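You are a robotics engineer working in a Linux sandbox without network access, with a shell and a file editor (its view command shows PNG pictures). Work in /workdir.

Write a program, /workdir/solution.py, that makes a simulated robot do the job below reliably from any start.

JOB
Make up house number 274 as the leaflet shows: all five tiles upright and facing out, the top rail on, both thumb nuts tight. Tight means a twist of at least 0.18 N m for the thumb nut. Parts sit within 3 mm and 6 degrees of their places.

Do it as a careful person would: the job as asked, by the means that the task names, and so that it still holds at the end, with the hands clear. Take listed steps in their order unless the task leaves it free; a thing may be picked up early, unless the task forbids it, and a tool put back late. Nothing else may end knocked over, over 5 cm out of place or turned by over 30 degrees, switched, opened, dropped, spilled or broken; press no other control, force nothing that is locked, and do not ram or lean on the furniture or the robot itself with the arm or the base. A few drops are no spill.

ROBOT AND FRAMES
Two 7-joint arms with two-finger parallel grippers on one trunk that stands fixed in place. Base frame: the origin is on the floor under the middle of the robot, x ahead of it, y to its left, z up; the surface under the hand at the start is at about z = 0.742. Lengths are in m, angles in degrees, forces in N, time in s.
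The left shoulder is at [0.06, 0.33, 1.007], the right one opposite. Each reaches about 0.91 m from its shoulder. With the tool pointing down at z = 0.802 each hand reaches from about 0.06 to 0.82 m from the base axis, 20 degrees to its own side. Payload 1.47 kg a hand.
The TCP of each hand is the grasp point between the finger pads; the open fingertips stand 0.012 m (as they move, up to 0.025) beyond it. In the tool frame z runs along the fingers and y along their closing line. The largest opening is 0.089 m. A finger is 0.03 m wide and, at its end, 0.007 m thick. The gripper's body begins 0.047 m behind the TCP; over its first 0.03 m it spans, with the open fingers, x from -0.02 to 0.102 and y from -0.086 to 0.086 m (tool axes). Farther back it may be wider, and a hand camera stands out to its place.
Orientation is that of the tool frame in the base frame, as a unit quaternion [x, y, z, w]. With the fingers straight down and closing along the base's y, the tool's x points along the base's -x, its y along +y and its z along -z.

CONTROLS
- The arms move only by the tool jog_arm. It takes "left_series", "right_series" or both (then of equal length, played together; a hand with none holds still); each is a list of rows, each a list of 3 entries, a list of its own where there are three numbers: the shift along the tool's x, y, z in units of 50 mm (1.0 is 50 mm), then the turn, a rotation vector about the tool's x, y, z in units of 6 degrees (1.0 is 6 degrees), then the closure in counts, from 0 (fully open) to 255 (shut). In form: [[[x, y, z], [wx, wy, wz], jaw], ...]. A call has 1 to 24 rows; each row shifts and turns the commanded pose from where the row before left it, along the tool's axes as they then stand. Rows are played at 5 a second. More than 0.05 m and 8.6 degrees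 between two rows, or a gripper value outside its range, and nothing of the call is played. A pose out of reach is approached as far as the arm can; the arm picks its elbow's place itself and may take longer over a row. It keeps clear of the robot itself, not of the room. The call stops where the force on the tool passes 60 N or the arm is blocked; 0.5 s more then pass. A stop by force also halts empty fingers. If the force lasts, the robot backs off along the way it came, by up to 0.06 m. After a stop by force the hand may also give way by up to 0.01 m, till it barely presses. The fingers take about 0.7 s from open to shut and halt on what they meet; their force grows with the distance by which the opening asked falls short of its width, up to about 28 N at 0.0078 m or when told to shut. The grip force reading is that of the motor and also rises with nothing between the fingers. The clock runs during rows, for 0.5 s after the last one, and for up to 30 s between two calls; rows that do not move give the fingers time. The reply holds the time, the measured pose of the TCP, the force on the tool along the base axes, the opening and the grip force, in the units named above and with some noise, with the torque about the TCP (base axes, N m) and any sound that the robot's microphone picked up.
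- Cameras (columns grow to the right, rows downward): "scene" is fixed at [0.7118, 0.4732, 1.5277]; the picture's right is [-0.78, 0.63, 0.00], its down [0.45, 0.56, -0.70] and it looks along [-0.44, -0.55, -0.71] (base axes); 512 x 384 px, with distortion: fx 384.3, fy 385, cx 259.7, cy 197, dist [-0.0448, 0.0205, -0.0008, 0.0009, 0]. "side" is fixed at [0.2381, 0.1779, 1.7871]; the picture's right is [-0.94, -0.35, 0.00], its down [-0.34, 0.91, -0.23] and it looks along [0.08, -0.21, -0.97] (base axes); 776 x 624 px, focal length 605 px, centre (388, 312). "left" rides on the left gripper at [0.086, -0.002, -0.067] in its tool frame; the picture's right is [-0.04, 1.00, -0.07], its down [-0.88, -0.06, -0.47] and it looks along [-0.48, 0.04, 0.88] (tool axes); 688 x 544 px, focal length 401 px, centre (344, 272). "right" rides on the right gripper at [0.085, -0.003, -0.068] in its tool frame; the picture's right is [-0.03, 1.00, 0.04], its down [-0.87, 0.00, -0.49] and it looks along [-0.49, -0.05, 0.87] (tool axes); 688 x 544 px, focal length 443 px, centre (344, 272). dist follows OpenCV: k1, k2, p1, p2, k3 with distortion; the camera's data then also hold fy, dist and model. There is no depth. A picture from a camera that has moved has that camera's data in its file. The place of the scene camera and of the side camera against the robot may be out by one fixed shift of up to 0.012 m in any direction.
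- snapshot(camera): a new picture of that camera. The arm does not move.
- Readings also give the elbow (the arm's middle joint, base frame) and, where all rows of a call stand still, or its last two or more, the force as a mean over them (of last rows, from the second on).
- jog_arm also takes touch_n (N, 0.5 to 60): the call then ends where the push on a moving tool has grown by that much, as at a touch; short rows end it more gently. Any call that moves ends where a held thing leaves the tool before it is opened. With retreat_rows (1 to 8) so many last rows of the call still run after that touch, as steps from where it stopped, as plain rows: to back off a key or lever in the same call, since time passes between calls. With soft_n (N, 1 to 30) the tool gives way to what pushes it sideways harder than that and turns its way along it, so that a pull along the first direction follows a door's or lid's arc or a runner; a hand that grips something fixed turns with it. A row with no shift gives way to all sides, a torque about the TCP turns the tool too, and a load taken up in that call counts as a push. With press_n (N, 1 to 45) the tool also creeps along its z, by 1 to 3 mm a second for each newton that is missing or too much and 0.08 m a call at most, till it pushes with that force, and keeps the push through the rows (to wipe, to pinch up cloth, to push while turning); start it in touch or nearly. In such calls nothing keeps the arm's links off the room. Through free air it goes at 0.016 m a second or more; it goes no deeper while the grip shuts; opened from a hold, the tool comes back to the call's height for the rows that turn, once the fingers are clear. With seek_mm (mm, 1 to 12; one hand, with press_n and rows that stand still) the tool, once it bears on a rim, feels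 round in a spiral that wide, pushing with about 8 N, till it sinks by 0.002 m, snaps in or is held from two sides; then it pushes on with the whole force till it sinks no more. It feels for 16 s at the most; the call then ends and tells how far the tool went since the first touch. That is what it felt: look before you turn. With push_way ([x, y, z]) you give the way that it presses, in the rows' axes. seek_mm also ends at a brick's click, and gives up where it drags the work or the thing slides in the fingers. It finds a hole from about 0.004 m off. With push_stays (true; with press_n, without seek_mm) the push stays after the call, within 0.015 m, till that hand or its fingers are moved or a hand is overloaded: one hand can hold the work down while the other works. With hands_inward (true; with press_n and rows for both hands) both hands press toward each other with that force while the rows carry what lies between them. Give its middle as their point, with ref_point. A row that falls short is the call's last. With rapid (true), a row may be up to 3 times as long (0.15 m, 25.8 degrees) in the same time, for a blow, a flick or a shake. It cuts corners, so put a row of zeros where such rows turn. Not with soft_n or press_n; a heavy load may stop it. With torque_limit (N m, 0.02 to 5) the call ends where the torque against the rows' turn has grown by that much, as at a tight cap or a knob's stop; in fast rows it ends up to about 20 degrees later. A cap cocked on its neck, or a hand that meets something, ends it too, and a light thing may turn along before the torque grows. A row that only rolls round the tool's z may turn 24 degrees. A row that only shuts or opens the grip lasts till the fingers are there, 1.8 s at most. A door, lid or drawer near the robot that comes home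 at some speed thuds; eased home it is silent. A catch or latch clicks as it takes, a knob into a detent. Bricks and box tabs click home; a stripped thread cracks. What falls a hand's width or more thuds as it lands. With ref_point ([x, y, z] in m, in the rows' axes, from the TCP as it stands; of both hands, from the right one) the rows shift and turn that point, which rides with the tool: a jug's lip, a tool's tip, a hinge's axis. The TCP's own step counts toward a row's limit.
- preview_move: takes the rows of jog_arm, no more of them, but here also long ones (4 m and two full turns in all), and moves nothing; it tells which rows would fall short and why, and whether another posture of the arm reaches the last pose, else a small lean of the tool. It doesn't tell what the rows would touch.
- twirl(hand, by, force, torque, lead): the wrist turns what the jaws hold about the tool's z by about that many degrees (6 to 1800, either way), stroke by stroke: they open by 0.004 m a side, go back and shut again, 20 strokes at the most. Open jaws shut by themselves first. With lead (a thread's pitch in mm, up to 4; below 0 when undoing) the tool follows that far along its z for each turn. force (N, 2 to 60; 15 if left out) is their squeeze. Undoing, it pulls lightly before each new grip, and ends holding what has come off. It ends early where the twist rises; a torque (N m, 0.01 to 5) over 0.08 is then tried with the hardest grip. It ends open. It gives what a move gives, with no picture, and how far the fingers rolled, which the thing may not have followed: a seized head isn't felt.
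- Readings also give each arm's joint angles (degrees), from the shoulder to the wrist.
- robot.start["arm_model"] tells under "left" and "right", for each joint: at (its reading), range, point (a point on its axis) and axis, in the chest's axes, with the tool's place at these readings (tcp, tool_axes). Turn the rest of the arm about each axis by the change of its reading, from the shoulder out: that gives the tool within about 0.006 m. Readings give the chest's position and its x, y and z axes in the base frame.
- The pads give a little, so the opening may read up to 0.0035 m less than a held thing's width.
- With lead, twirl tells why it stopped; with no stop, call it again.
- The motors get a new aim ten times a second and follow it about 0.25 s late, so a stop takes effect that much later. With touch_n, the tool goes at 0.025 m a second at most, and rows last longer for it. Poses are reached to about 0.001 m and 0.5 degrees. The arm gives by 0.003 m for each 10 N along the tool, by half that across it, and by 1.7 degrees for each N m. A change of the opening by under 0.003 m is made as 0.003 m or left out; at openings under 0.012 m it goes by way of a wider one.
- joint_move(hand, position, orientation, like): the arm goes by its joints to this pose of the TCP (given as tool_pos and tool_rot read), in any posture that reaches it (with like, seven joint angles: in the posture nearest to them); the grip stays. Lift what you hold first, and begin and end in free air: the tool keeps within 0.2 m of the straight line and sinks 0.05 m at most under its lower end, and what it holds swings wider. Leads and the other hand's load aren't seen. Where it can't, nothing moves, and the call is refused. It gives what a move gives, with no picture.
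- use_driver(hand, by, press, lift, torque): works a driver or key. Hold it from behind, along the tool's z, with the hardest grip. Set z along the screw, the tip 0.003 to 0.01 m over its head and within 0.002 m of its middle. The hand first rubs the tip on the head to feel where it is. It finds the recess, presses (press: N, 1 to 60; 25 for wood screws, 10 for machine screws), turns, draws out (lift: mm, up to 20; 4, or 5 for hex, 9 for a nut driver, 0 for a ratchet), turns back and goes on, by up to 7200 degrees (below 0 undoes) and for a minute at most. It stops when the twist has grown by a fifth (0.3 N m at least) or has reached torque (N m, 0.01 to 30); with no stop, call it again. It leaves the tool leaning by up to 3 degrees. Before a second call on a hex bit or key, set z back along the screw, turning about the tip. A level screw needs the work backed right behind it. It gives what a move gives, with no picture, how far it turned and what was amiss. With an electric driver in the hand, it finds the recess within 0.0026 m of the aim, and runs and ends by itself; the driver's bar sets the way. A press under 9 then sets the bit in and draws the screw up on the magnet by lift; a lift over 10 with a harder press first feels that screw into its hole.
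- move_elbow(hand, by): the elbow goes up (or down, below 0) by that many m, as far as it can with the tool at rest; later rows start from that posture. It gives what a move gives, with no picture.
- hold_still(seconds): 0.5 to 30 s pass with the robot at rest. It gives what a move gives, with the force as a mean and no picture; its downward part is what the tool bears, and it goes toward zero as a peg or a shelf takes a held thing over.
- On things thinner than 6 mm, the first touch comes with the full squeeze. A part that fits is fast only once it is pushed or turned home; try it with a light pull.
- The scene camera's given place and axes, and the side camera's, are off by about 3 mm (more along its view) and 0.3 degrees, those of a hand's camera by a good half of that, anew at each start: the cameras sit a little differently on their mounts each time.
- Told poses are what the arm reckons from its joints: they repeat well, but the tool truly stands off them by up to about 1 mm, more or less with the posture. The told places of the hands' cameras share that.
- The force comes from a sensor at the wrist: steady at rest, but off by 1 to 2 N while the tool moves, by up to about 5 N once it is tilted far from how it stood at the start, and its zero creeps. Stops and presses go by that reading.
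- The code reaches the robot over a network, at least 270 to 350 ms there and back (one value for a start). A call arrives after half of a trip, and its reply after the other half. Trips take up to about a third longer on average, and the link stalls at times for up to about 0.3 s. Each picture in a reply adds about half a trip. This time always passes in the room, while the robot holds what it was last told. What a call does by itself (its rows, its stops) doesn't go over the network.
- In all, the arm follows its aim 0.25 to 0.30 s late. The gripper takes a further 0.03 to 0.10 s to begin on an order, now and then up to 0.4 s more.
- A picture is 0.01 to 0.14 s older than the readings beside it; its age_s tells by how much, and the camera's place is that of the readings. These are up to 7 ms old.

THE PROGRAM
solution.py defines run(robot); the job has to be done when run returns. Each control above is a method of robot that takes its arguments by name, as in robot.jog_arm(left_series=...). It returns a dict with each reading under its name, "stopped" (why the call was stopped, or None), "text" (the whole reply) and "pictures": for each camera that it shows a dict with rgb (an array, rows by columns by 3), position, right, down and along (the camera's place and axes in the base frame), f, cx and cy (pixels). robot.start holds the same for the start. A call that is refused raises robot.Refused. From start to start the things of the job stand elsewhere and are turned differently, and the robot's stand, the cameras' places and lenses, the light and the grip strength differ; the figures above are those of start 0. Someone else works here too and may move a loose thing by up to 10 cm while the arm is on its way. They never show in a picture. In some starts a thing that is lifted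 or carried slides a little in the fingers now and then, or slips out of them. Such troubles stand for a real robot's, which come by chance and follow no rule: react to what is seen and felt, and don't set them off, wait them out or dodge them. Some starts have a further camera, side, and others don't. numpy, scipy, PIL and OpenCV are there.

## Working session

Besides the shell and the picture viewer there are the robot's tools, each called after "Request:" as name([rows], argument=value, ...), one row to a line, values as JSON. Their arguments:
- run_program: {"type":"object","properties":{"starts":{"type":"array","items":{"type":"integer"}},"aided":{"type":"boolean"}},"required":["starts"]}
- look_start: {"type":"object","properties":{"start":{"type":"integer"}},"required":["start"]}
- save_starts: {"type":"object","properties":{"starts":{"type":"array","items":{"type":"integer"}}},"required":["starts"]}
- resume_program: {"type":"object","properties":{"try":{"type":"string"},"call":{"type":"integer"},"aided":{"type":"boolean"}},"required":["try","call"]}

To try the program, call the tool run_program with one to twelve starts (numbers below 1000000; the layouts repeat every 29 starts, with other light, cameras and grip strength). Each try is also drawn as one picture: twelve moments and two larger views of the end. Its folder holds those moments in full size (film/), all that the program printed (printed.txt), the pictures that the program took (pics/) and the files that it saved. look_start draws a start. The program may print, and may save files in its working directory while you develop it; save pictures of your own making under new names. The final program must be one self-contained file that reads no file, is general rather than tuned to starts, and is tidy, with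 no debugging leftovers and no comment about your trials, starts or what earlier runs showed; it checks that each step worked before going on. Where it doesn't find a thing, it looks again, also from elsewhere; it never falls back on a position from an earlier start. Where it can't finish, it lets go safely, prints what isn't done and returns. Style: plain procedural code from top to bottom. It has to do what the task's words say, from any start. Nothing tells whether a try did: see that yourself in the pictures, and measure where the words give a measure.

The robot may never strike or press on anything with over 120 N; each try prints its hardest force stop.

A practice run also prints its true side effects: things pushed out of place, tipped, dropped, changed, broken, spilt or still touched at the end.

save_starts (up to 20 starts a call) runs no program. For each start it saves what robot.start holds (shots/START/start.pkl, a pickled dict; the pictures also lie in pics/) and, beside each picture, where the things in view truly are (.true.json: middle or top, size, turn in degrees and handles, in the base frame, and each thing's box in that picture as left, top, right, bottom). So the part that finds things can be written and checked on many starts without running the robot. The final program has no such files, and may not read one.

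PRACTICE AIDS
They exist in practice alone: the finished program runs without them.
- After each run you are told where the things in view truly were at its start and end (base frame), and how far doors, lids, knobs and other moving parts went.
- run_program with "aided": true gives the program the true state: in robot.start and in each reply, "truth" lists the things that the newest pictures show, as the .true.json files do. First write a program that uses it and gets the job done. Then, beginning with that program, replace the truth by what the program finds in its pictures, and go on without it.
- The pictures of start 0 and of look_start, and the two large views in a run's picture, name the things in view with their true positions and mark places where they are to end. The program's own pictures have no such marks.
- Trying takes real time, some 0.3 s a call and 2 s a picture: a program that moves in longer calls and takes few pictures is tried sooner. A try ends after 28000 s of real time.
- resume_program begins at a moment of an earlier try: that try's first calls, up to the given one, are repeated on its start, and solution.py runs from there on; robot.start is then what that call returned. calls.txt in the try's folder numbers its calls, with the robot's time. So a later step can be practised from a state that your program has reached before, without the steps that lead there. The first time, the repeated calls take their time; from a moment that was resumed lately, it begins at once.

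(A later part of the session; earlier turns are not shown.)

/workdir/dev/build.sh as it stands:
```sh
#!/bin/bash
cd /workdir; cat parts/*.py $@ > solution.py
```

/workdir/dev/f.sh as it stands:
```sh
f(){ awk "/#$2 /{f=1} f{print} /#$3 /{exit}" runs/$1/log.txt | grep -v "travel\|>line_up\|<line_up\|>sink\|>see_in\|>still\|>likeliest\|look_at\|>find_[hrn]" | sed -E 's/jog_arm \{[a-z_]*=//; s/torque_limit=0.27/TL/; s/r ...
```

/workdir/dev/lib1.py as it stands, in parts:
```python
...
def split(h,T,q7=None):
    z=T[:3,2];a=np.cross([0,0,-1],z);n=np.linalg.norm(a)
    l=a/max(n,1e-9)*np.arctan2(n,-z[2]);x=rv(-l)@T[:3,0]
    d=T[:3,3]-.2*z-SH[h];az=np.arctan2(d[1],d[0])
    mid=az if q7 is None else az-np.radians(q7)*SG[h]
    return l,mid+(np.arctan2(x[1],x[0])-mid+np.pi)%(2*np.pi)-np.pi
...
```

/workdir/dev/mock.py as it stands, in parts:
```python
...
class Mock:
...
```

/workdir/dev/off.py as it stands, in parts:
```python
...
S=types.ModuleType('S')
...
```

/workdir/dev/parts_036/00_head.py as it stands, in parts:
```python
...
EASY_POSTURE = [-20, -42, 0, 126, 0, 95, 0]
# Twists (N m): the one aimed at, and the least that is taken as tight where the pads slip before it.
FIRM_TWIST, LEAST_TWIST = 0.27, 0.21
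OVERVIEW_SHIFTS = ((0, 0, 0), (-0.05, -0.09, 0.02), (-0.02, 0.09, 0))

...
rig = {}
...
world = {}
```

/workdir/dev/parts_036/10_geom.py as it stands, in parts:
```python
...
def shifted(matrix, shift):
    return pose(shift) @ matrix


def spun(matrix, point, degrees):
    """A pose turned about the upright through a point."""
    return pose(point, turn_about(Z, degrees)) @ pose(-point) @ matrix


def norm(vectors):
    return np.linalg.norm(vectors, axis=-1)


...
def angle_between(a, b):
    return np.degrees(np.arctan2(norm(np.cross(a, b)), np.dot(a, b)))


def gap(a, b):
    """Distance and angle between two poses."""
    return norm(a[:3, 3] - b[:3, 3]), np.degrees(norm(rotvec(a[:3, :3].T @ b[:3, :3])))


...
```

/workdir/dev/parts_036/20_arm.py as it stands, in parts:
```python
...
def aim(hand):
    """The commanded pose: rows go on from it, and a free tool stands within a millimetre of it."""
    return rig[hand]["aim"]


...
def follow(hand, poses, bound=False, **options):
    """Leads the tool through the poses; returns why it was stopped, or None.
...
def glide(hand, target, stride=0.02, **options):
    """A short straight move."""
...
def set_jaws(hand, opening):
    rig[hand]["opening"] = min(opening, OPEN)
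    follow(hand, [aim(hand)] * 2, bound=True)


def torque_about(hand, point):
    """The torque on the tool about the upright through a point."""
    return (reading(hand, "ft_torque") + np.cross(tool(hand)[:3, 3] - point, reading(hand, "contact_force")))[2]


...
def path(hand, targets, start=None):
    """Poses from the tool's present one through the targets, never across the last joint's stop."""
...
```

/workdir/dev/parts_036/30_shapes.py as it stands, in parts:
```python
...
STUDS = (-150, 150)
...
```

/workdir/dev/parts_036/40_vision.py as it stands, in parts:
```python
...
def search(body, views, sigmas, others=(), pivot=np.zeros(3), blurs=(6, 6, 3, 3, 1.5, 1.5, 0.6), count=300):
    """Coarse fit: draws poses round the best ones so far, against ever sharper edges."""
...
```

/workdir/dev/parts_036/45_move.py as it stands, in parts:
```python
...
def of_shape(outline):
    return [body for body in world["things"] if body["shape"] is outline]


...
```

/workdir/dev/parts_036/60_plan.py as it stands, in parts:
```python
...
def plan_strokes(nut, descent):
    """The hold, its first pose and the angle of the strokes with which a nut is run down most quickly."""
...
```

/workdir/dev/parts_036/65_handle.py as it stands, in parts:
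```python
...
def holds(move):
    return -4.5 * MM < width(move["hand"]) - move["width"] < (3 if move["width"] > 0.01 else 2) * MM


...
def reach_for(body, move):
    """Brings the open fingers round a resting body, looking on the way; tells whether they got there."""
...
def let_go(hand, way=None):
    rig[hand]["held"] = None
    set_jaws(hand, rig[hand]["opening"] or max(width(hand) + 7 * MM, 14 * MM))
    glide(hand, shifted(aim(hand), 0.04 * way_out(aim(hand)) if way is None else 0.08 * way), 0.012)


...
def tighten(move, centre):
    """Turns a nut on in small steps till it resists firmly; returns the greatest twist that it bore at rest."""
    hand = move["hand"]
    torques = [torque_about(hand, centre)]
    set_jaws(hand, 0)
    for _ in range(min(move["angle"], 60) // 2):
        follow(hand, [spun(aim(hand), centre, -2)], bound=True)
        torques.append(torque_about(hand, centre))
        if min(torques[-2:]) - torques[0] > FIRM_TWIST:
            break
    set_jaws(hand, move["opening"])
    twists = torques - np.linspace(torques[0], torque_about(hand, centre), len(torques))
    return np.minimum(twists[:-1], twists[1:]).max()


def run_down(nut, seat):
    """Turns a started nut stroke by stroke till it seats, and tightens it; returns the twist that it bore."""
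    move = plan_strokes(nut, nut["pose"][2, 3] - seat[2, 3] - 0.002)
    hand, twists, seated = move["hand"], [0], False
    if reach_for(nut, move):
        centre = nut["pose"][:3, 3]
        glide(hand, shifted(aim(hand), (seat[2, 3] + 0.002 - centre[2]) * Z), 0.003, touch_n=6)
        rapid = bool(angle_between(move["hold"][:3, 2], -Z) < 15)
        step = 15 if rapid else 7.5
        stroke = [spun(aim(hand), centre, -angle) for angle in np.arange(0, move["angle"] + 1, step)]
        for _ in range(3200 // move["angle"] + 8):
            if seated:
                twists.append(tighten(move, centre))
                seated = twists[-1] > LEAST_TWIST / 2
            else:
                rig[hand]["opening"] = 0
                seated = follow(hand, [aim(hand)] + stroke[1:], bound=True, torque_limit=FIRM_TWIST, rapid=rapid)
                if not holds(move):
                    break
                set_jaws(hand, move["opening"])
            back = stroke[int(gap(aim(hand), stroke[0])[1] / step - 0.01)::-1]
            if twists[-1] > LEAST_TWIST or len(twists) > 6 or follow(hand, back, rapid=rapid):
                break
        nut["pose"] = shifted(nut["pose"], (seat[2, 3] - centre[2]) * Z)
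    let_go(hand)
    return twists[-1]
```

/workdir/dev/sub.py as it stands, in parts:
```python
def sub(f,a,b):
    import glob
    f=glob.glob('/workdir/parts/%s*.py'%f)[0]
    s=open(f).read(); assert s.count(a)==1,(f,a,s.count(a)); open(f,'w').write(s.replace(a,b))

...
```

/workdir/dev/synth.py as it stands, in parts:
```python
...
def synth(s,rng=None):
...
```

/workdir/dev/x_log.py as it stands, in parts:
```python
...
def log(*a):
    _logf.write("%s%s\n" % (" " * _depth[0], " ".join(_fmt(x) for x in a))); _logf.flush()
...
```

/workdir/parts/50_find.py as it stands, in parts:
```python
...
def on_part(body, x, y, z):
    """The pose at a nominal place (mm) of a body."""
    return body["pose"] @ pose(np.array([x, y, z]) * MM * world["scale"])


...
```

View /workdir/runs/036_start1012/film.png

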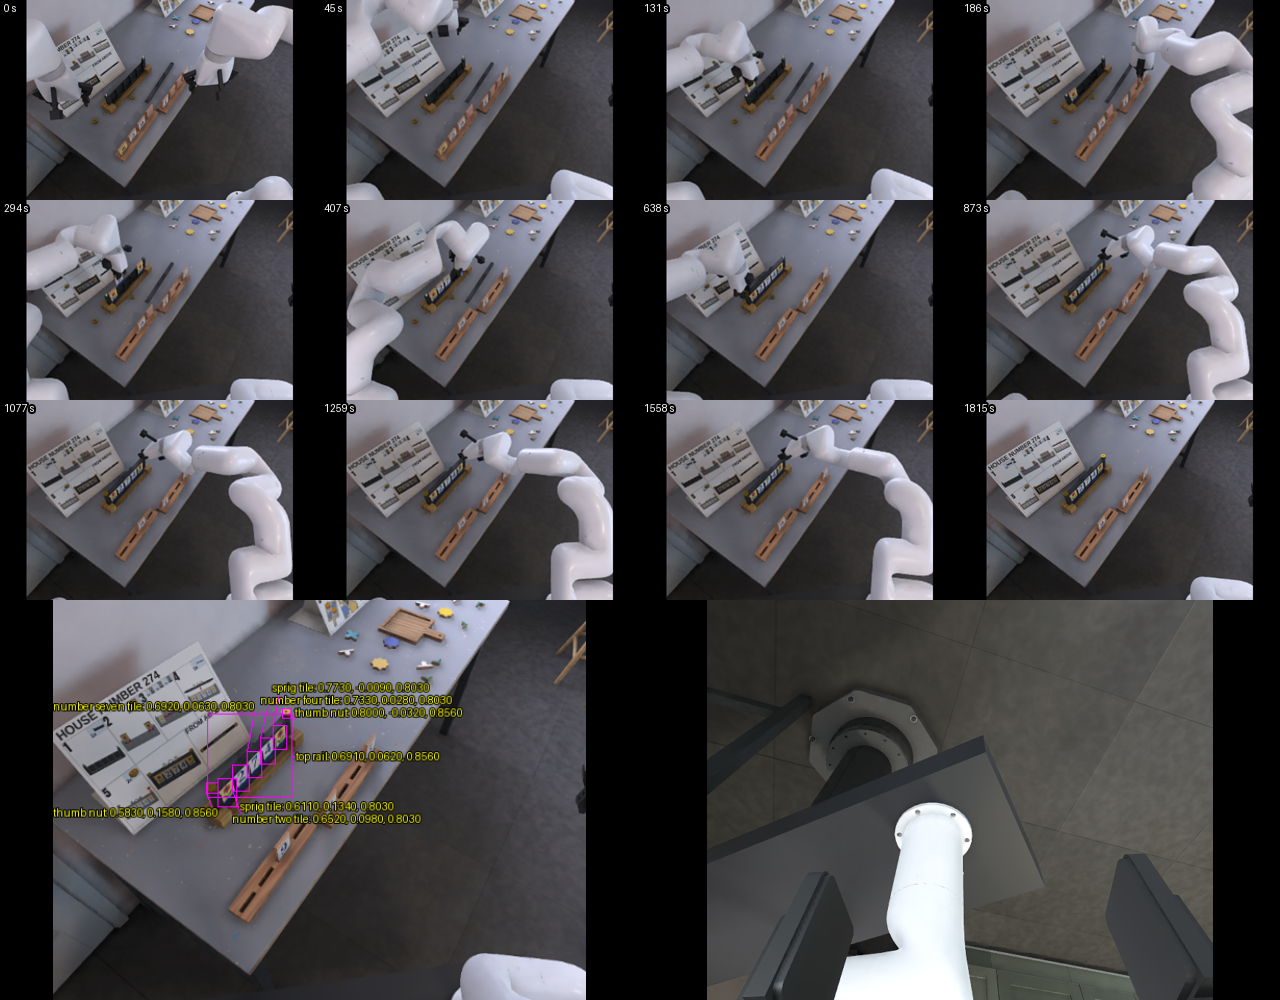

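```bash
cd /workdir; cat > dev/t41.py <<'E'
import glob,re,sys,numpy as np
P=re.compile(r'#(\d+) jog_arm \{\w+=(\d+)(.*?)\} <.*? y(-?[\d.]+) t([\d.]+).*? w([\d.]+) F \[(.*?)\] T \[(.*?)\] q \[(.*?)\](.*)')
for f in sorted(glob.glob('runs/0[23]*/log.txt')):
    if int(f[5:8])<26: continue
    txt=open(f).read()
    for blk in re.findall(r'>run_down.*?<run_down[^\n]*',txt,re.S):
        rows=[]
        for l in blk.split('\n'):
            m=P.search(l)
            if m: rows.append(dict(tl='torque_limit' in m[3],rapid='rapid=True' in m[3],y=float(m[4]),t=float(m[5]),w=float(m[6]),T=float(m[8].split(',')[2]),stop='torque grew' in m[10]))
            elif '<tighten' in l and rows: rows[-1]['tw']=float(l.split()[1])
        dr=[];ev=[];tot=0;rap=None
        for i,r in enumerate(rows):
            if r['tl'] and 0<i<len(rows)-1:
                a=(rows[i-1]['y']-r['y']+90)%360-90;tot+=a;rap=r['rapid'];lean=r['t']
                if r['stop']:ev.append('%d@%d'%(a,tot))
                else:dr.append((rows[i+1]['T']-rows[i-1]['T'],a))
            if 'tw' in r:ev.append('T%.2f'%r['tw'])
        if dr:print(f[5:-8].replace('_start',':'),'R' if rap else '-','l%d'%round(lean),'a%d'%round(np.median([d[1] for d in dr])),'dr%.2f'%np.median([d[0] for d in dr]),*ev)
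E
python3 dev/t41.py | awk '{printf "%-72s%s", substr($0,1,110), (NR%2?" | ":"\n")}'
```

```text
026:100 - l0 a181 dr0.00 49@1860 6@1866 6@1872                           | 026:100 - l50 a90 dr-0.00 37@1837 1@1839 2@1842                         
026:104 - l0 a181 dr0.00 166@2158 1@2159 0@2159                          | 026:104 - l40 a90 dr0.00 22@2183 9@2193 9@2203                          
026:114 - l30 a120 dr0.00 111@2398 15@2413 14@2428                       | 026:114 - l30 a120 dr0.00 81@2368 1@2369 19@2389                        
026:88 - l0 a180 dr0.00 48@2212 5@2217 4@2222                            | 026:88 - l0 a180 dr0.00 75@2238 1@2239 0@2240                           
027:102 - l0 a180 dr0.00 32@2556 6@2562 2@2565                           | 027:102 - l50 a90 dr0.00 1@2524 1@2525 1@2526                           
027:106 - l40 a90 dr-0.00 89@2252 0@2252 0@2253                          | 027:106 - l40 a120 dr0.01 106@2267 17@2284 17@2301                      
027:125 - l0 a180 dr0.00 178@2521 0@2522 1@2523                          | 027:37 - l0 a180 dr0.00 95@2260 7@2268 6@2275                           
027:37 - l0 a180 dr0.00 126@2291 0@2291 0@2292                           | 027:60 - l0 a180 dr0.00 56@1861 14@1875 14@1890                         
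027:60 - l40 a120 dr-0.01 68@1868 25@1893 24@1918                        | 027:89 - l0 a180 dr0.00 63@1868 21@1890 21@1911                         
027:89 - l40 a120 dr0.00 64@1866 22@1888 22@1910                         | 027:99 - l0 a180 dr0.00 75@1877 1@1878 1@1880                           
027:99 - l40 a120 dr-0.00 27@1948 81@2059 35@2125 4@2130 0@2130          | 029:293 - l0 a181 dr0.00 65@2059 1@2060 1@2061                          
029:293 - l40 a90 dr-0.01 89@1981 0@1981 0@1982                          | 029:294 - l0 a180 dr0.00 164@2326 0@2326 0@2327                         
029:294 - l0 a180 dr0.00 169@2331 0@2331 0@2331                          | 029:299 - l0 a180 dr0.00 15@2541 16@2558 16@2575                        
029:299 - l40 a120 dr0.00 60@2590 14@2605 14@2619                        | 029:300 - l0 a181 dr0.00 124@2479 33@2543 1@2544 38@2613 0@2613 0@2614  
029:300 - l50 a90 dr0.00 60@1865 18@1884 16@1901                         | 029:304 - l0 a180 dr0.00 142@2305 10@2315 9@2324                        
029:304 - l0 a180 dr0.00 179@2342 0@2342 1@2344                          | 029:308 - l20 a120 dr0.00 45@2207 1@2208 0@2209                         
029:308 - l30 a120 dr0.00 43@2203 1@2204 1@2206                          | 029:314 - l0 a182 dr0.00 93@1907 8@1915 1@1916                          
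029:314 - l50 a90 dr-0.01 28@1832 15@1847 16@1864                        | 029:316 - l0 a180 dr0.00 153@2138 21@2159 21@2181                       
029:316 - l50 a90 dr0.01 46@2126 0@2126 0@2127                           | 031:16 - l0 a180 dr0.00 141@1943 10@1954 9@1964                         
031:22 - l0 a180 dr0.00 141@1943 6@1949 5@1955                           | 031:22 - l0 a181 dr0.00 151@1957 1@1958 1@1960                          
031:25 R l1 a182 dr0.00 167@1439                                         | 031:25 - l0 a180 dr0.00 96@1536 2@1539 1@1540                           
031:6 - l0 a181 dr0.00 93@2632 29@2661 32@2724 1@2725 0@2726             | 031:7 R l1 a182 dr0.00 15@3647                                          
031:7 - l0 a180 dr0.00 153@1775 19@1795 19@1814                          | 032:354 R l0 a180 dr0.00 166@2149 T0.30                                 
032:354 R l0 a180 dr0.00 26@2188 T0.29                                   | 032:355 R l1 a181 dr0.00 8@2909 T0.28                                   
032:355 R l0 a180 dr0.00 127@1750 T0.40                                  | 032:359 R l0 a180 dr0.00 127@2472 T0.31                                 
032:359 R l0 a180 dr0.00 129@2474 T0.30                                  | 032:364 R l0 a180 dr0.00 104@1907 T0.38                                 
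032:364 R l0 a180 dr-0.00 104@1906 T0.30                                 | 032:368 R l1 a182 dr0.00 165@3431 T0.27                                 
032:368 R l0 a180 dr0.00 23@1825 T0.30                                   | 032:370 R l0 a180 dr0.00 131@1934 T0.28                                 
032:370 R l1 a182 dr0.00                                                 | 032:370 R l0 a180 dr0.00 32@1835 T0.35                                  
032:371 R l0 a180 dr0.00 128@2110 T0.32                                  | 032:371 R l0 a180 dr0.00 138@2120 T0.31                                 
032:373 R l1 a182 dr0.00 174@2353 T0.28                                  | 032:373 R l1 a182 dr0.00                                                
032:373 R l0 a180 dr0.00 178@899 T0.32                                   | 033:407 R l0 a180 dr0.00 64@2228 T0.32                                  
033:407 R l0 a180 dr-0.01 59@2222 T0.31                                  | 033:408 R l0 a180 dr-0.01 61@1862 T0.32                                 
033:408 - l40 a120 dr-0.02 112@1917 T0.32                                | 033:411 R l0 a181 dr0.00 67@1874 T0.43                                  
033:411 R l0 a180 dr0.00 71@1873 T0.33                                   | 033:418 R l0 a180 dr0.00 88@1894 T0.27                                  
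033:418 - l40 a121 dr-0.06 107@1916 T0.33                                | 033:420 R l0 a180 dr0.00 168@2330 T0.31                                 
033:420 R l0 a180 dr0.00 178@2343 T0.33                                  | 033:421 R l0 a180 dr0.00 178@2520 T0.30                                 
033:421 - l50 a90 dr-0.01 29@2549 T0.35                                  | 033:423 R l0 a180 dr0.00 164@2147 T0.34                                 
033:423 - l40 a90 dr-0.22                                                | 033:424 - l20 a120 dr-0.13 51@2213 T0.31                                
033:424 - l30 a120 dr-0.06 42@2205 T0.29                                 | 033:425 - l40 a90 dr-0.01 2@2260 T0.39                                  
033:425 - l40 a120 dr0.04 81@2246 T0.50                                  | 033:427 R l0 a180 dr0.00 109@2272 T0.37                                 
033:427 - l50 a60 dr0.19 38@2327 T0.28                                   | 033:433 - l30 a120 dr0.08 112@2398 T0.26                                
033:433 - l30 a120 dr0.03 105@2393 T0.33                                 | 033:434 - l40 a90 dr0.02 80@2328 T0.35                                  
033:434 - l40 a120 dr0.09 72@2358 T0.25                                  | 035:421 R l0 a180 dr0.00 28@2552 T0.37                                  
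035:421 - l50 a90 dr0.02 87@2520 T0.28                                   | 035:427 R l0 a180 dr0.01 109@2272 T0.33                                 
035:427 - l60 a90 dr0.24 14@2271 T0.33                                   | 035:466 R l0 a180 dr0.00 37@1838 T0.29                                  
035:466 - l40 a120 dr0.05 65@1868 T0.36                                  | 035:469 R l0 a181 dr0.00 92@1899 T0.29                                  
035:469 R l0 a181 dr0.00 57@1863 T0.28                                   | 035:476 R l0 a180 dr0.00 76@1878 T0.30                                  
035:476 - l40 a120 dr0.05 49@1969 T0.30                                  | 035:483 - l40 a90 dr-0.01 44@2211 T0.30                                 
035:483 - l40 a120 dr0.04 115@2275 T0.28                                 | 035:488 R l0 a180 dr0.00 33@1835 T0.30                                  
035:488 - l50 a90 dr0.07 33@1837 T0.28                                   | 035:492 - l40 a90 dr-0.11 89@2341 T0.29                                 
035:492 - l40 a120 dr0.22 53@2338 T0.29                                  | 038:1007 R l0 a180 dr0.00 98@2261 T0.30                                 
038:1007 - l50 a60 dr0.03 57@597 T0.00 36@754 T0.06 57@1472 T0.01 36@1629 T0.00 43@2034 T0.41 | 038:1008 R l0 a181 dr0.00 118@1924 T0.33                                
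038:1008 R l0 a181 dr0.00 138@1943 T0.32                                 | 038:1012 R l0 a180 dr0.00 159@2143 T0.31                                
038:1012 - l40 a90 dr0.31 72@1064 T0.02 43@2099 T0.36                    | 
```

```bash
cd /workdir && cat runs/033_start423/printed.txt; grep -n -E "^ *[<>](fit_nut|run_down|plan_strokes|tighten|set_nut|is_home|find_again)" runs/033_start423/log.txt | sed -n '/fit_nut 1/,$p' | cut -c1-200
```

```text
Done: the five tiles and the rail are in place, and both nuts are tight.
788:>fit_nut 1   [t800 r1138]
818:  >set_nut NUT<728.8 -189.0 771.5 y-32.3 t0.1@-31> fit0.72 {hold=<-2.9 0.0 31.1 y0.0 t30.0@0> width=0.0252 opening=0.0372 steady=True cost=15.67 hand=right index=13 start=<730.5 -188.2 737.4 y-32.
848:  <set_nut <772.6 -56.5 858.5 y53.2 t0.0@-163> NUT<773.9 -56.2 853.9 y-12.0 t0.2@-17> fit0.69
852: >run_down NUT<772.6 -56.5 858.5 y53.2 t0.0@-163> fit0.69 <775.3 -56.7 850.5 y-51.4 t0.0@-163>   [t869 r1226]
853:  >plan_strokes NUT<772.6 -56.5 858.5 y53.2 t0.0@-163> fit0.69 0.006023   [t869 r1226]
854:  <plan_strokes {hold=<-5.2 0.0 30.7 y0.0 t40.0@0> width=0.0252 opening=0.0372 steady=True cost=12.29 hand=right start=<772.6 -56.5 858.5 y68.2 t0.0@-163> angle=90} NUT<772.6 -56.5 858.5 y53.2 t0.
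949: <run_down 0 NUT<773.5 -55.8 850.5 y68.2 t0.0@-163> fit0.70
950: >find_again NUT<773.5 -55.8 850.5 y68.2 t0.0@-163> fit0.70   [t1101 r1553]
1019: <find_again None NUT<774.0 -56.5 849.9 y68.1 t0.4@133> fit0.54
1020: >run_down NUT<774.0 -56.5 849.9 y68.1 t0.4@133> fit0.54 <772.6 -56.5 850.4 y-51.8 t0.0@-163>   [t1166 r1606]
1021:  >plan_strokes NUT<774.0 -56.5 849.9 y68.1 t0.4@133> fit0.54 -0.002516   [t1166 r1606]
1022:  <plan_strokes {hold=<-5.2 0.0 30.7 y0.0 t40.0@0> width=0.0252 opening=0.0372 steady=True cost=12.29 hand=right start=<774.0 -56.5 849.9 y68.1 t0.4@133> angle=90} NUT<774.0 -56.5 849.9 y68.1 t0.
1045:  >tighten {hold=<-5.2 0.0 30.7 y0.0 t40.0@0> width=0.0252 opening=0.0372 steady=True cost=12.29 hand=right start=<774.0 -56.5 849.9 y68.1 t0.4@133> angle=90} [0.7732, -0.0555, 0.85]   [t1187 r16
1078:  <tighten 0.2505
1081: <run_down 0.2505 NUT<773.2 -55.5 850.4 y68.1 t0.4@133> fit0.75
1082: >is_home NUT<773.2 -55.5 850.4 y68.1 t0.4@133> fit0.75 <772.6 -56.5 850.4 y-51.8 t0.0@-163>   [t1226 r1674]
1089: <is_home True NUT<773.2 -55.5 850.4 y68.1 t0.4@133> fit0.83
1090:<fit_nut None
```

```bash
cd /workdir && sed -n '855,949p;1023,1081p' runs/033_start423/log.txt | grep -v "travel\|still\|snapshot\|reach_for" | sed -E 's/jog_arm \{[a-z_]*=//; s/torque_limit=0.27/TL/; s/rapid=True/R/; s/ rapid=False//; s/the commanded pose.*//; s/^ +//; s/ \(\w+ hand\)//; s/>tighten.*/>tighten/; s/ q \[[^]]*\]//' | awk 'NR>58 || /TL/' | cut -c1-150
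```

```text
#370 13 TL} <768.8 -54.9 884.1 y-22.1 t40.1@-21> w24.5 F [1.0, 1.3, 0.9] T [-0.2, 0.02, -0.17] 
#373 13 TL} <767.6 -55.1 883.9 y-22.3 t40.1@-21> w24.5 F [1.2, 1.2, 1.1] T [-0.18, 0.01, -0.14] 
#376 13 TL} <766.8 -55.0 884.4 y-22.2 t40.2@-21> w24.5 F [0.0, 2.1, 1.5] T [-0.24, 0.11, -0.16] 
#379 13 TL} <768.2 -53.1 884.0 y-21.6 t39.9@-21> w24.5 F [-1.9, 2.8, 3.3] T [-0.22, 0.01, -0.17] 
#382 13 TL} <767.9 -54.7 882.8 y-21.3 t39.9@-21> w24.1 F [1.1, 0.8, 1.1] T [-0.24, 0.09, -0.15] 
#385 13 TL} <767.6 -54.6 882.3 y-21.1 t39.9@-21> w24.5 F [2.5, 1.3, 1.0] T [-0.17, -0.03, -0.17] 
#388 13 TL} <765.9 -54.8 882.9 y-21.7 t40.0@-21> w24.5 F [1.9, 2.1, 0.9] T [-0.05, -0.03, -0.15] 
#391 13 TL} <767.6 -53.8 882.7 y-22.3 t40.1@-22> w24.5 F [-2.1, 3.5, 1.1] T [-0.21, 0.04, -0.14] 
#394 13 TL} <767.9 -54.7 882.8 y-22.3 t40.3@-22> w24.1 F [0.2, 2.1, 1.0] T [-0.23, 0.09, -0.18] 
#397 13 TL} <768.4 -54.7 882.2 y-22.3 t39.9@-21> w24.1 F [-2.6, 3.1, 0.8] T [-0.22, 0.13, -0.15] 
#400 13 TL} <768.5 -54.7 883.1 y-21.8 t39.9@-22> w24.1 F [-1.9, 4.0, 1.1] T [-0.2, 0.1, -0.16] 
#403 13 TL} <767.0 -55.5 883.4 y-22.2 t40.1@-21> w24.5 F [-1.7, 4.3, 0.9] T [-0.19, 0.09, -0.19] 
#406 13 TL} <768.2 -53.6 883.2 y-21.5 t40.0@-22> w24.5 F [-1.0, 2.0, 1.1] T [-0.23, 0.04, -0.19] 
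#409 13 TL} <767.9 -54.4 882.5 y-21.3 t39.8@-21> w24.1 F [-0.3, 1.8, 0.4] T [-0.25, 0.04, -0.18] 
#412 13 TL} <766.5 -54.6 882.7 y-22.0 t40.0@-21> w24.5 F [0.9, 3.3, 1.0] T [-0.05, 0.03, -0.16] 
#415 13 TL} <767.7 -53.5 882.7 y-22.1 t40.1@-22> w24.5 F [-2.1, 2.4, 1.2] T [-0.26, 0.19, -0.2] 
#418 13 TL} <767.6 -54.8 883.2 y-21.7 t40.1@-21> w24.5 F [-0.1, 3.9, 1.1] T [-0.08, 0.09, -0.16] 
#421 13 TL} <766.9 -54.7 883.3 y-22.1 t40.1@-21> w24.5 F [0.3, 3.9, 1.1] T [-0.03, 0.04, -0.13] 
#422 2} <766.9 -55.6 883.4 y-22.1 t40.1@-21> w37.4 F [-0.2, 2.2, 1.1] T [-0.24, 0.06, -0.18] 
#423 12} <769.0 -62.2 883.0 y68.5 t39.8@67> w37.1 F [0.9, 1.0, -0.7] T [-0.07, 0.06, 0.05] 
#424 13 TL} <767.8 -53.7 882.8 y-21.9 t39.7@-21> w24.5 F [-2.5, 2.7, 0.9] T [-0.16, 0.19, -0.15] 
#425 2} <768.5 -54.5 883.9 y-21.9 t39.8@-21> w37.4 F [-0.4, 2.1, 1.1] T [-0.23, 0.03, -0.16] 
#426 12} <770.6 -61.3 883.9 y68.0 t40.3@68> w37.4 F [1.2, 1.5, -0.8] T [-0.09, 0.09, 0.07] 
#427 13 TL} <768.2 -54.6 883.6 y-22.0 t39.8@-21> w24.5 F [-0.6, 2.2, 1.2] T [-0.23, 0.06, -0.14] 
#428 2} <768.2 -54.6 883.6 y-22.0 t39.8@-21> w37.1 F [-0.5, 2.0, 1.1] T [-0.21, 0.02, -0.15] 
#429 12} <769.9 -61.9 883.9 y68.1 t40.1@68> w37.1 F [1.2, 1.0, -0.5] T [-0.11, 0.1, 0.06] 
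#430 13 TL} <766.7 -54.8 883.5 y-22.1 t40.1@-21> w24.5 F [1.8, 2.8, 1.2] T [-0.06, 0.0, -0.17] 
#431 2} <766.7 -55.0 883.4 y-21.9 t39.8@-21> w37.4 F [-0.6, 2.0, 1.1] T [-0.22, 0.02, -0.15] 
#432 12} <769.1 -61.8 884.0 y68.3 t40.0@68> w37.4 F [1.0, 1.3, -0.4] T [-0.12, 0.1, 0.05] 
#433 13 TL} <768.0 -53.4 883.6 y-22.1 t39.6@-21> w24.5 F [-2.2, 3.7, 2.7] T [-0.15, -0.03, -0.16] 
#434 2} <768.3 -54.3 882.5 y-21.8 t40.0@-21> w37.1 F [-0.5, 2.1, 0.9] T [-0.24, 0.02, -0.15] 
#435 12} <771.2 -61.8 883.1 y68.2 t40.1@67> w37.1 F [1.0, 0.8, -1.0] T [-0.03, 0.07, 0.06] 
#436 13 TL} <767.8 -54.5 882.0 y-21.8 t39.9@-21> w24.1 F [-0.4, 2.8, -0.7] T [-0.23, -0.01, -0.18] 
#437 2} <767.9 -54.7 883.1 y-21.8 t39.9@-21> w37.1 F [-0.3, 2.1, 1.0] T [-0.23, 0.04, -0.16] 
#438 12} <770.2 -62.1 883.8 y67.7 t39.9@68> w37.1 F [0.9, 1.0, -0.8] T [-0.07, 0.07, 0.05] 
#439 13 TL} <767.6 -57.6 882.6 y-22.2 t40.1@-21> w25.9 F [1.6, 0.3, 1.5] T [-0.29, -0.02, -0.15] 
#440 2} <766.1 -54.8 882.6 y-21.8 t39.7@-22> w37.4 F [-0.6, 2.0, 1.0] T [-0.23, 0.02, -0.15] 
#441 12} <768.6 -61.8 882.6 y68.3 t40.1@68> w37.4 F [1.0, 1.1, -0.7] T [-0.09, 0.07, 0.05] 
#442 13 TL} <771.8 -55.8 891.6 y-22.2 t40.5@-21> w0.0 F [-0.6, 2.3, 1.0] T [-0.25, 0.0, -0.17] stopped in row 13: the held thing left the tool; 
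#443 2} <771.8 -55.8 891.8 y-22.2 t40.5@-21> w14.0 F [-0.5, 2.4, 1.4] T [-0.24, 0.01, -0.16] 
#444 4} <772.2 -56.2 931.4 y-22.2 t40.5@-21> w14.0 F [-0.3, 1.9, 1.0] T [-0.22, 0.04, -0.16] 
<run_down 0 NUT<773.5 -55.8 850.5 y68.2 t0.0@-163> fit0.70
#471 22} <772.8 -61.2 934.8 y68.4 t40.0@67> w37.4 F [0.7, 1.0, -1.0] T [-0.05, 0.04, 0.03] 
#472 move_elbow {hand=right by=0.2} <772.8 -61.3 935.5 y68.4 t40.0@67> w37.4 F [0.8, 1.1, -0.8] T [-0.08, 0.05, 0.02] right hand out of reach, approac
#474 5 touch_n=6} <771.2 -59.6 912.7 y68.2 t40.0@67> w37.4 F [0.9, 0.9, -0.7] T [-0.06, 0.08, 0.06] 
#476 7 touch_n=6} <771.3 -59.8 880.3 y68.2 t40.0@67> w37.4 F [0.8, 0.8, -0.8] T [-0.04, 0.06, 0.05] 
#478 1} <771.4 -59.9 880.6 y68.2 t40.0@67> w37.4 F [0.6, 0.8, -0.9] T [-0.04, 0.03, 0.03] 
#479 1 touch_n=6} <771.6 -60.0 882.7 y68.2 t40.0@67> w37.4 F [0.9, 0.7, -0.9] T [-0.02, 0.06, 0.05] 
#480 13 TL} <771.0 -59.7 882.5 y49.5 t39.8@49> w24.8 F [1.3, -0.2, -0.3] T [-0.21, 0.06, 0.05] stopped in row 6: the torque grew by the amount asked; 
#481 2} <770.3 -58.8 882.4 y49.5 t39.8@49> w37.4 F [0.5, 1.4, -0.5] T [-0.15, 0.03, -0.05] 
#482 3} <770.8 -59.3 883.3 y68.4 t39.9@67> w37.4 F [0.6, 0.9, -0.8] T [-0.06, 0.05, 0.04] 
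>tighten
#483 2} <771.6 -60.0 883.3 y68.5 t39.8@67> w25.9 F [2.9, -0.7, -0.6] T [-0.03, 0.06, 0.04] 
#484 1} <771.1 -59.9 883.3 y66.9 t39.8@65> w25.6 F [3.1, -0.4, -0.8] T [-0.11, -0.01, 0.03] 
#485 1} <771.1 -59.5 883.3 y64.9 t39.8@63> w25.6 F [3.2, -0.4, -0.9] T [-0.1, -0.07, -0.01] 
#486 1} <770.7 -59.8 883.5 y62.7 t39.9@61> w25.2 F [2.8, -0.3, -0.6] T [-0.08, -0.03, -0.09] 
#487 1} <770.8 -59.5 883.6 y60.3 t40.1@59> w24.8 F [3.1, -0.4, -0.6] T [-0.17, -0.05, -0.12] 
#488 1} <770.2 -59.6 883.7 y58.7 t39.8@57> w24.8 F [3.7, -0.4, -0.8] T [-0.17, -0.17, -0.04] 
#489 1} <770.3 -59.3 883.7 y56.7 t40.1@55> w24.5 F [3.4, -0.3, -0.5] T [-0.18, -0.03, 0.1] 
#490 1} <769.6 -59.2 883.8 y55.0 t39.8@53> w24.1 F [3.2, -0.9, -0.7] T [-0.22, -0.05, 0.09] 
#491 1} <769.6 -58.8 883.7 y53.1 t39.9@51> w24.5 F [3.3, -0.3, -0.5] T [-0.16, -0.06, 0.11] 
#492 1} <769.5 -58.7 883.5 y51.4 t39.9@49> w24.5 F [2.7, 0.0, -0.6] T [-0.1, 0.05, 0.15] 
#493 1} <769.1 -58.9 883.6 y49.0 t39.9@48> w24.8 F [2.5, -0.4, -0.2] T [-0.16, 0.06, 0.22] 
#494 1} <769.1 -58.8 883.6 y46.8 t39.8@46> w24.8 F [3.2, -0.5, -0.1] T [-0.11, 0.08, 0.17] 
#495 1} <769.1 -58.8 883.6 y44.9 t39.9@44> w24.8 F [3.3, -0.7, -0.4] T [-0.07, 0.01, 0.18] 
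#496 1} <769.3 -58.9 884.0 y43.0 t40.0@42> w25.2 F [2.7, -0.2, -0.1] T [-0.17, 0.02, 0.18] 
#497 1} <769.6 -58.7 884.0 y40.8 t40.0@39> w25.2 F [2.6, -0.3, 0.0] T [-0.17, 0.05, 0.14] 
#498 1} <769.7 -58.6 884.0 y39.0 t40.0@37> w25.2 F [3.1, 0.2, 0.0] T [-0.2, 0.04, 0.09] 
#499 1} <769.5 -58.4 883.8 y36.6 t39.9@35> w25.2 F [6.7, 1.4, -0.4] T [-0.21, -0.06, -0.02] 
#500 1} <769.9 -55.0 891.4 y34.7 t40.6@33> w0.0 F [0.6, 1.8, 0.0] T [-0.24, 0.08, -0.1] stopped in row 1: the held thing left the tool; 
#501 1} <770.7 -55.8 892.9 y32.5 t40.7@31> w0.0 F [0.5, 1.7, 0.2] T [-0.23, 0.08, -0.1] 
#502 1} <771.1 -56.3 891.9 y30.6 t40.7@28> w0.0 F [0.7, 1.5, 0.3] T [-0.22, 0.09, -0.1] 
#503 1} <771.3 -56.5 891.9 y28.6 t40.7@27> w0.0 F [0.2, 1.8, 0.5] T [-0.26, 0.05, -0.15] 
#504 1} <771.0 -55.9 891.6 y26.8 t40.6@25> w0.0 F [0.4, 1.7, 0.2] T [-0.23, 0.05, -0.12] 
#505 1} <771.4 -54.8 892.0 y24.9 t40.7@23> w0.0 F [0.2, 1.9, 0.1] T [-0.25, 0.03, -0.15] 
#506 1} <771.7 -55.5 892.1 y22.5 t40.8@20> w0.0 F [0.3, 2.0, 0.3] T [-0.27, 0.05, -0.17] 
#507 1} <771.6 -54.9 892.1 y20.5 t40.8@19> w0.0 F [0.2, 1.8, 0.4] T [-0.23, 0.06, -0.15] 
#508 1} <771.9 -55.0 892.1 y18.7 t40.7@17> w0.0 F [0.2, 2.0, 0.2] T [-0.26, 0.04, -0.17] 
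#509 1} <771.9 -54.9 891.9 y16.8 t40.7@15> w0.0 F [0.4, 2.1, 0.0] T [-0.27, 0.05, -0.18] 
#510 1} <772.0 -55.3 892.4 y14.5 t40.7@13> w0.0 F [0.1, 2.0, 0.2] T [-0.26, 0.03, -0.17] 
#511 1} <771.7 -55.0 892.5 y12.6 t40.7@11> w0.0 F [-0.2, 2.1, 0.4] T [-0.27, 0.02, -0.2] 
#512 1} <771.8 -54.8 892.3 y10.8 t40.7@9> w0.0 F [0.1, 2.1, 0.4] T [-0.27, 0.05, -0.18] 
#513 1} <772.3 -54.1 891.8 y8.6 t40.7@7> w0.0 F [0.3, 1.8, 0.1] T [-0.25, 0.05, -0.18] 
#514 2} <772.2 -54.1 891.6 y8.6 t40.7@7> w36.7 F [0.0, 2.2, 0.5] T [-0.28, 0.04, -0.2] 
<tighten 0.2505
#515 2} <772.2 -54.1 891.6 y8.6 t40.7@7> w36.7 F [0.0, 2.0, 0.6] T [-0.27, 0.05, -0.19] 
#516 4} <771.5 -53.5 932.0 y8.6 t40.7@7> w36.7 F [-0.1, 2.3, 0.2] T [-0.29, 0.01, -0.22] 
<run_down 0.2505 NUT<773.2 -55.5 850.4 y68.1 t0.4@133> fit0.75
```

```bash
cd /workdir && python3 - <<'E'
import sys; sys.path.insert(0,'dev')
from sub import sub
sub('65','''        follow(hand, [spun(aim(hand), centre, -2)], bound=True)
        torques.append(torque_about(hand, centre))
        if min(torques[-2:]) - torques[0] > FIRM_TWIST:
''','''        stopped = follow(hand, [spun(aim(hand), centre, -2)], bound=True)
        torques.append(torque_about(hand, centre))
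        if stopped or min(torques[-2:]) - torques[0] > FIRM_TWIST:
''')
s=open('parts/65_handle.py').read()
s=s[:s.index('def run_down')]+'''def run_down(nut, seat):
    """Turns a started nut stroke by stroke till it seats, and tightens it; returns the twist that it bore.

    The torque reading wanders as the wrist swings, so after one false stop only stops early in a stroke count.
    """
    move = plan_strokes(nut, nut["pose"][2, 3] - seat[2, 3] - 0.002)
    hand, twists, seated, turned = move["hand"], [], False, 0
    if reach_for(nut, move):
        centre = nut["pose"][:3, 3]
        glide(hand, shifted(aim(hand), (seat[2, 3] + 0.002 - centre[2]) * Z), 0.003, touch_n=6)
        rapid = bool(angle_between(move["hold"][:3, 2], -Z) < 15)
        step = 15 if rapid else 7.5
        stroke = [spun(aim(hand), centre, -angle) for angle in np.arange(0, move["angle"] + 1, step)]
        for _ in range(150):
            if seated:
                twists.append(tighten(move, centre))
                seated = twists[-1] > SEATED_TWIST
                if twists[-1] > LEAST_TWIST or sum(twist > SEATED_TWIST for twist in twists) > 5:
                    break
            else:
                rig[hand]["opening"] = 0
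                stopped = follow(hand, [aim(hand)] + stroke[1:], bound=True, torque_limit=FIRM_TWIST, rapid=rapid)
                seated = stopped and (not twists or gap(aim(hand), stroke[0])[1] < 28) or turned > THREAD_ANGLE
                if not holds(move):
                    break
                set_jaws(hand, move["opening"])
            angle = gap(aim(hand), stroke[0])[1]
            turned += angle
            if turned > THREAD_ANGLE + 720 or follow(hand, stroke[int(angle / step - 0.01)::-1], rapid=rapid):
                break
        nut["pose"] = shifted(nut["pose"], (seat[2, 3] - centre[2]) * Z)
    let_go(hand)
    return max(twists, default=0)


'''
open('parts/65_handle.py','w').write(s)
sub('00','''# Twists (N m): the one aimed at, and the least that is taken as tight where the pads slip before it.
FIRM_TWIST, LEAST_TWIST = 0.27, 0.21
''','''# Twists (N m): the one aimed at, the least that is taken as tight where the pads slip before it, and a seated nut's.
FIRM_TWIST, LEAST_TWIST, SEATED_TWIST = 0.27, 0.21, 0.1
# The most that a nut has to be turned (degrees) from a stud's tip down to the rail.
THREAD_ANGLE = 3000
''')
E
cat > dev/t42.py <<'E'
"run_down against a toy nut with a wandering torque reading"
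from synth import *
from mock import Mock
for name,need,false_at,slip,stop_at in (('plain',2300,None,.4,5),('drift',2300,70,.4,20),('early false',2300,20,.4,5),('no stop',2300,None,.24,None),('late only',2300,70,.4,35),('weak',2300,None,.15,5),('spins',1e9,None,.4,5)):
    synth(21);m=Mock(21,'/workdir/runs/035_start421');S.rig['robot']=m
    rail=S.of_shape(S.RAIL)[0];rail['pose']=S.on_part(S.world['frame'],0,0,S.POST_TOP-S.RAIL_LIP)
    nut=S.of_shape(S.NUT)[0];seat=S.on_part(rail,S.STUDS[1],0,S.RAIL_TOP);nut['pose']=S.shifted(seat,.008*S.Z)
    S.still_there=lambda *a:True;S.holds=lambda m:True
    st=dict(a=0,n=0,moved=False);j=m.jog_arm
    def jog(**k):
        st['n']+=1;key=[x for x in k if 'series' in x][0];rows=k[key];stop=None;a=0
        for i,r in enumerate(rows):
            if r[2]==255:
                d=np.linalg.norm(r[1])*6;a+=d;st['a']+=d;st['moved']|=d>.1
                if 'torque_limit' in k and (false_at and a>=false_at or stop_at and st['a']>need and a>=stop_at):stop='t';rows=rows[:i+1];break
            else:st['moved']=False
        r=j(**{**k,key:rows});r['stopped']=stop;return r
    m.jog_arm=jog
    S.torque_about=lambda h,c:slip*(st['a']>need and st['moved'])
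    print(name,S.run_down(nut,seat),st)
E
python3 dev/t42.py; bash dev/build.sh dev/x_log.py dev/x_1.py; awk 'length>120' parts/*.py; timeout 400 python3 dev/mock2.py 5 2>&1 | tail -3
```

```text
plain 0.4 {'a': np.float64(2306.5), 'n': 130, 'moved': False}
drift 0.4 {'a': np.float64(2306.5), 'n': 130, 'moved': False}
early false 0.4 {'a': np.float64(2304.0), 'n': 1013, 'moved': False}
no stop 0.24 {'a': np.float64(3180.0), 'n': 197, 'moved': False}
late only 0.4 {'a': np.float64(2321.5), 'n': 130, 'moved': False}
weak 0.15 {'a': np.float64(2662.5), 'n': 323, 'moved': False}
spins 0.0 {'a': np.float64(3780.0), 'n': 377, 'moved': False}
Done: the five tiles and the rail are in place, and both nuts are tight.
{'set_tile': 5, 'is_home': 8, 'find_again': 2, 'set_rail': 1, 'set_nut': 3, 'show': 1, 'run_down': 3, 'clear_away': 1}
```

```bash
cd /workdir && sed -i 's/2300,70/2300,45/g' dev/t42.py && python3 dev/t42.py | grep -E "drift|late"; tail -2 solution.py
```

```text
drift 0.4 {'a': np.float64(2329.0), 'n': 199, 'moved': False}
late only 0.4 {'a': np.float64(3056.5), 'n': 256, 'moved': False}
cv2.setNumThreads(1)
_LIMIT[0] = 4500
```

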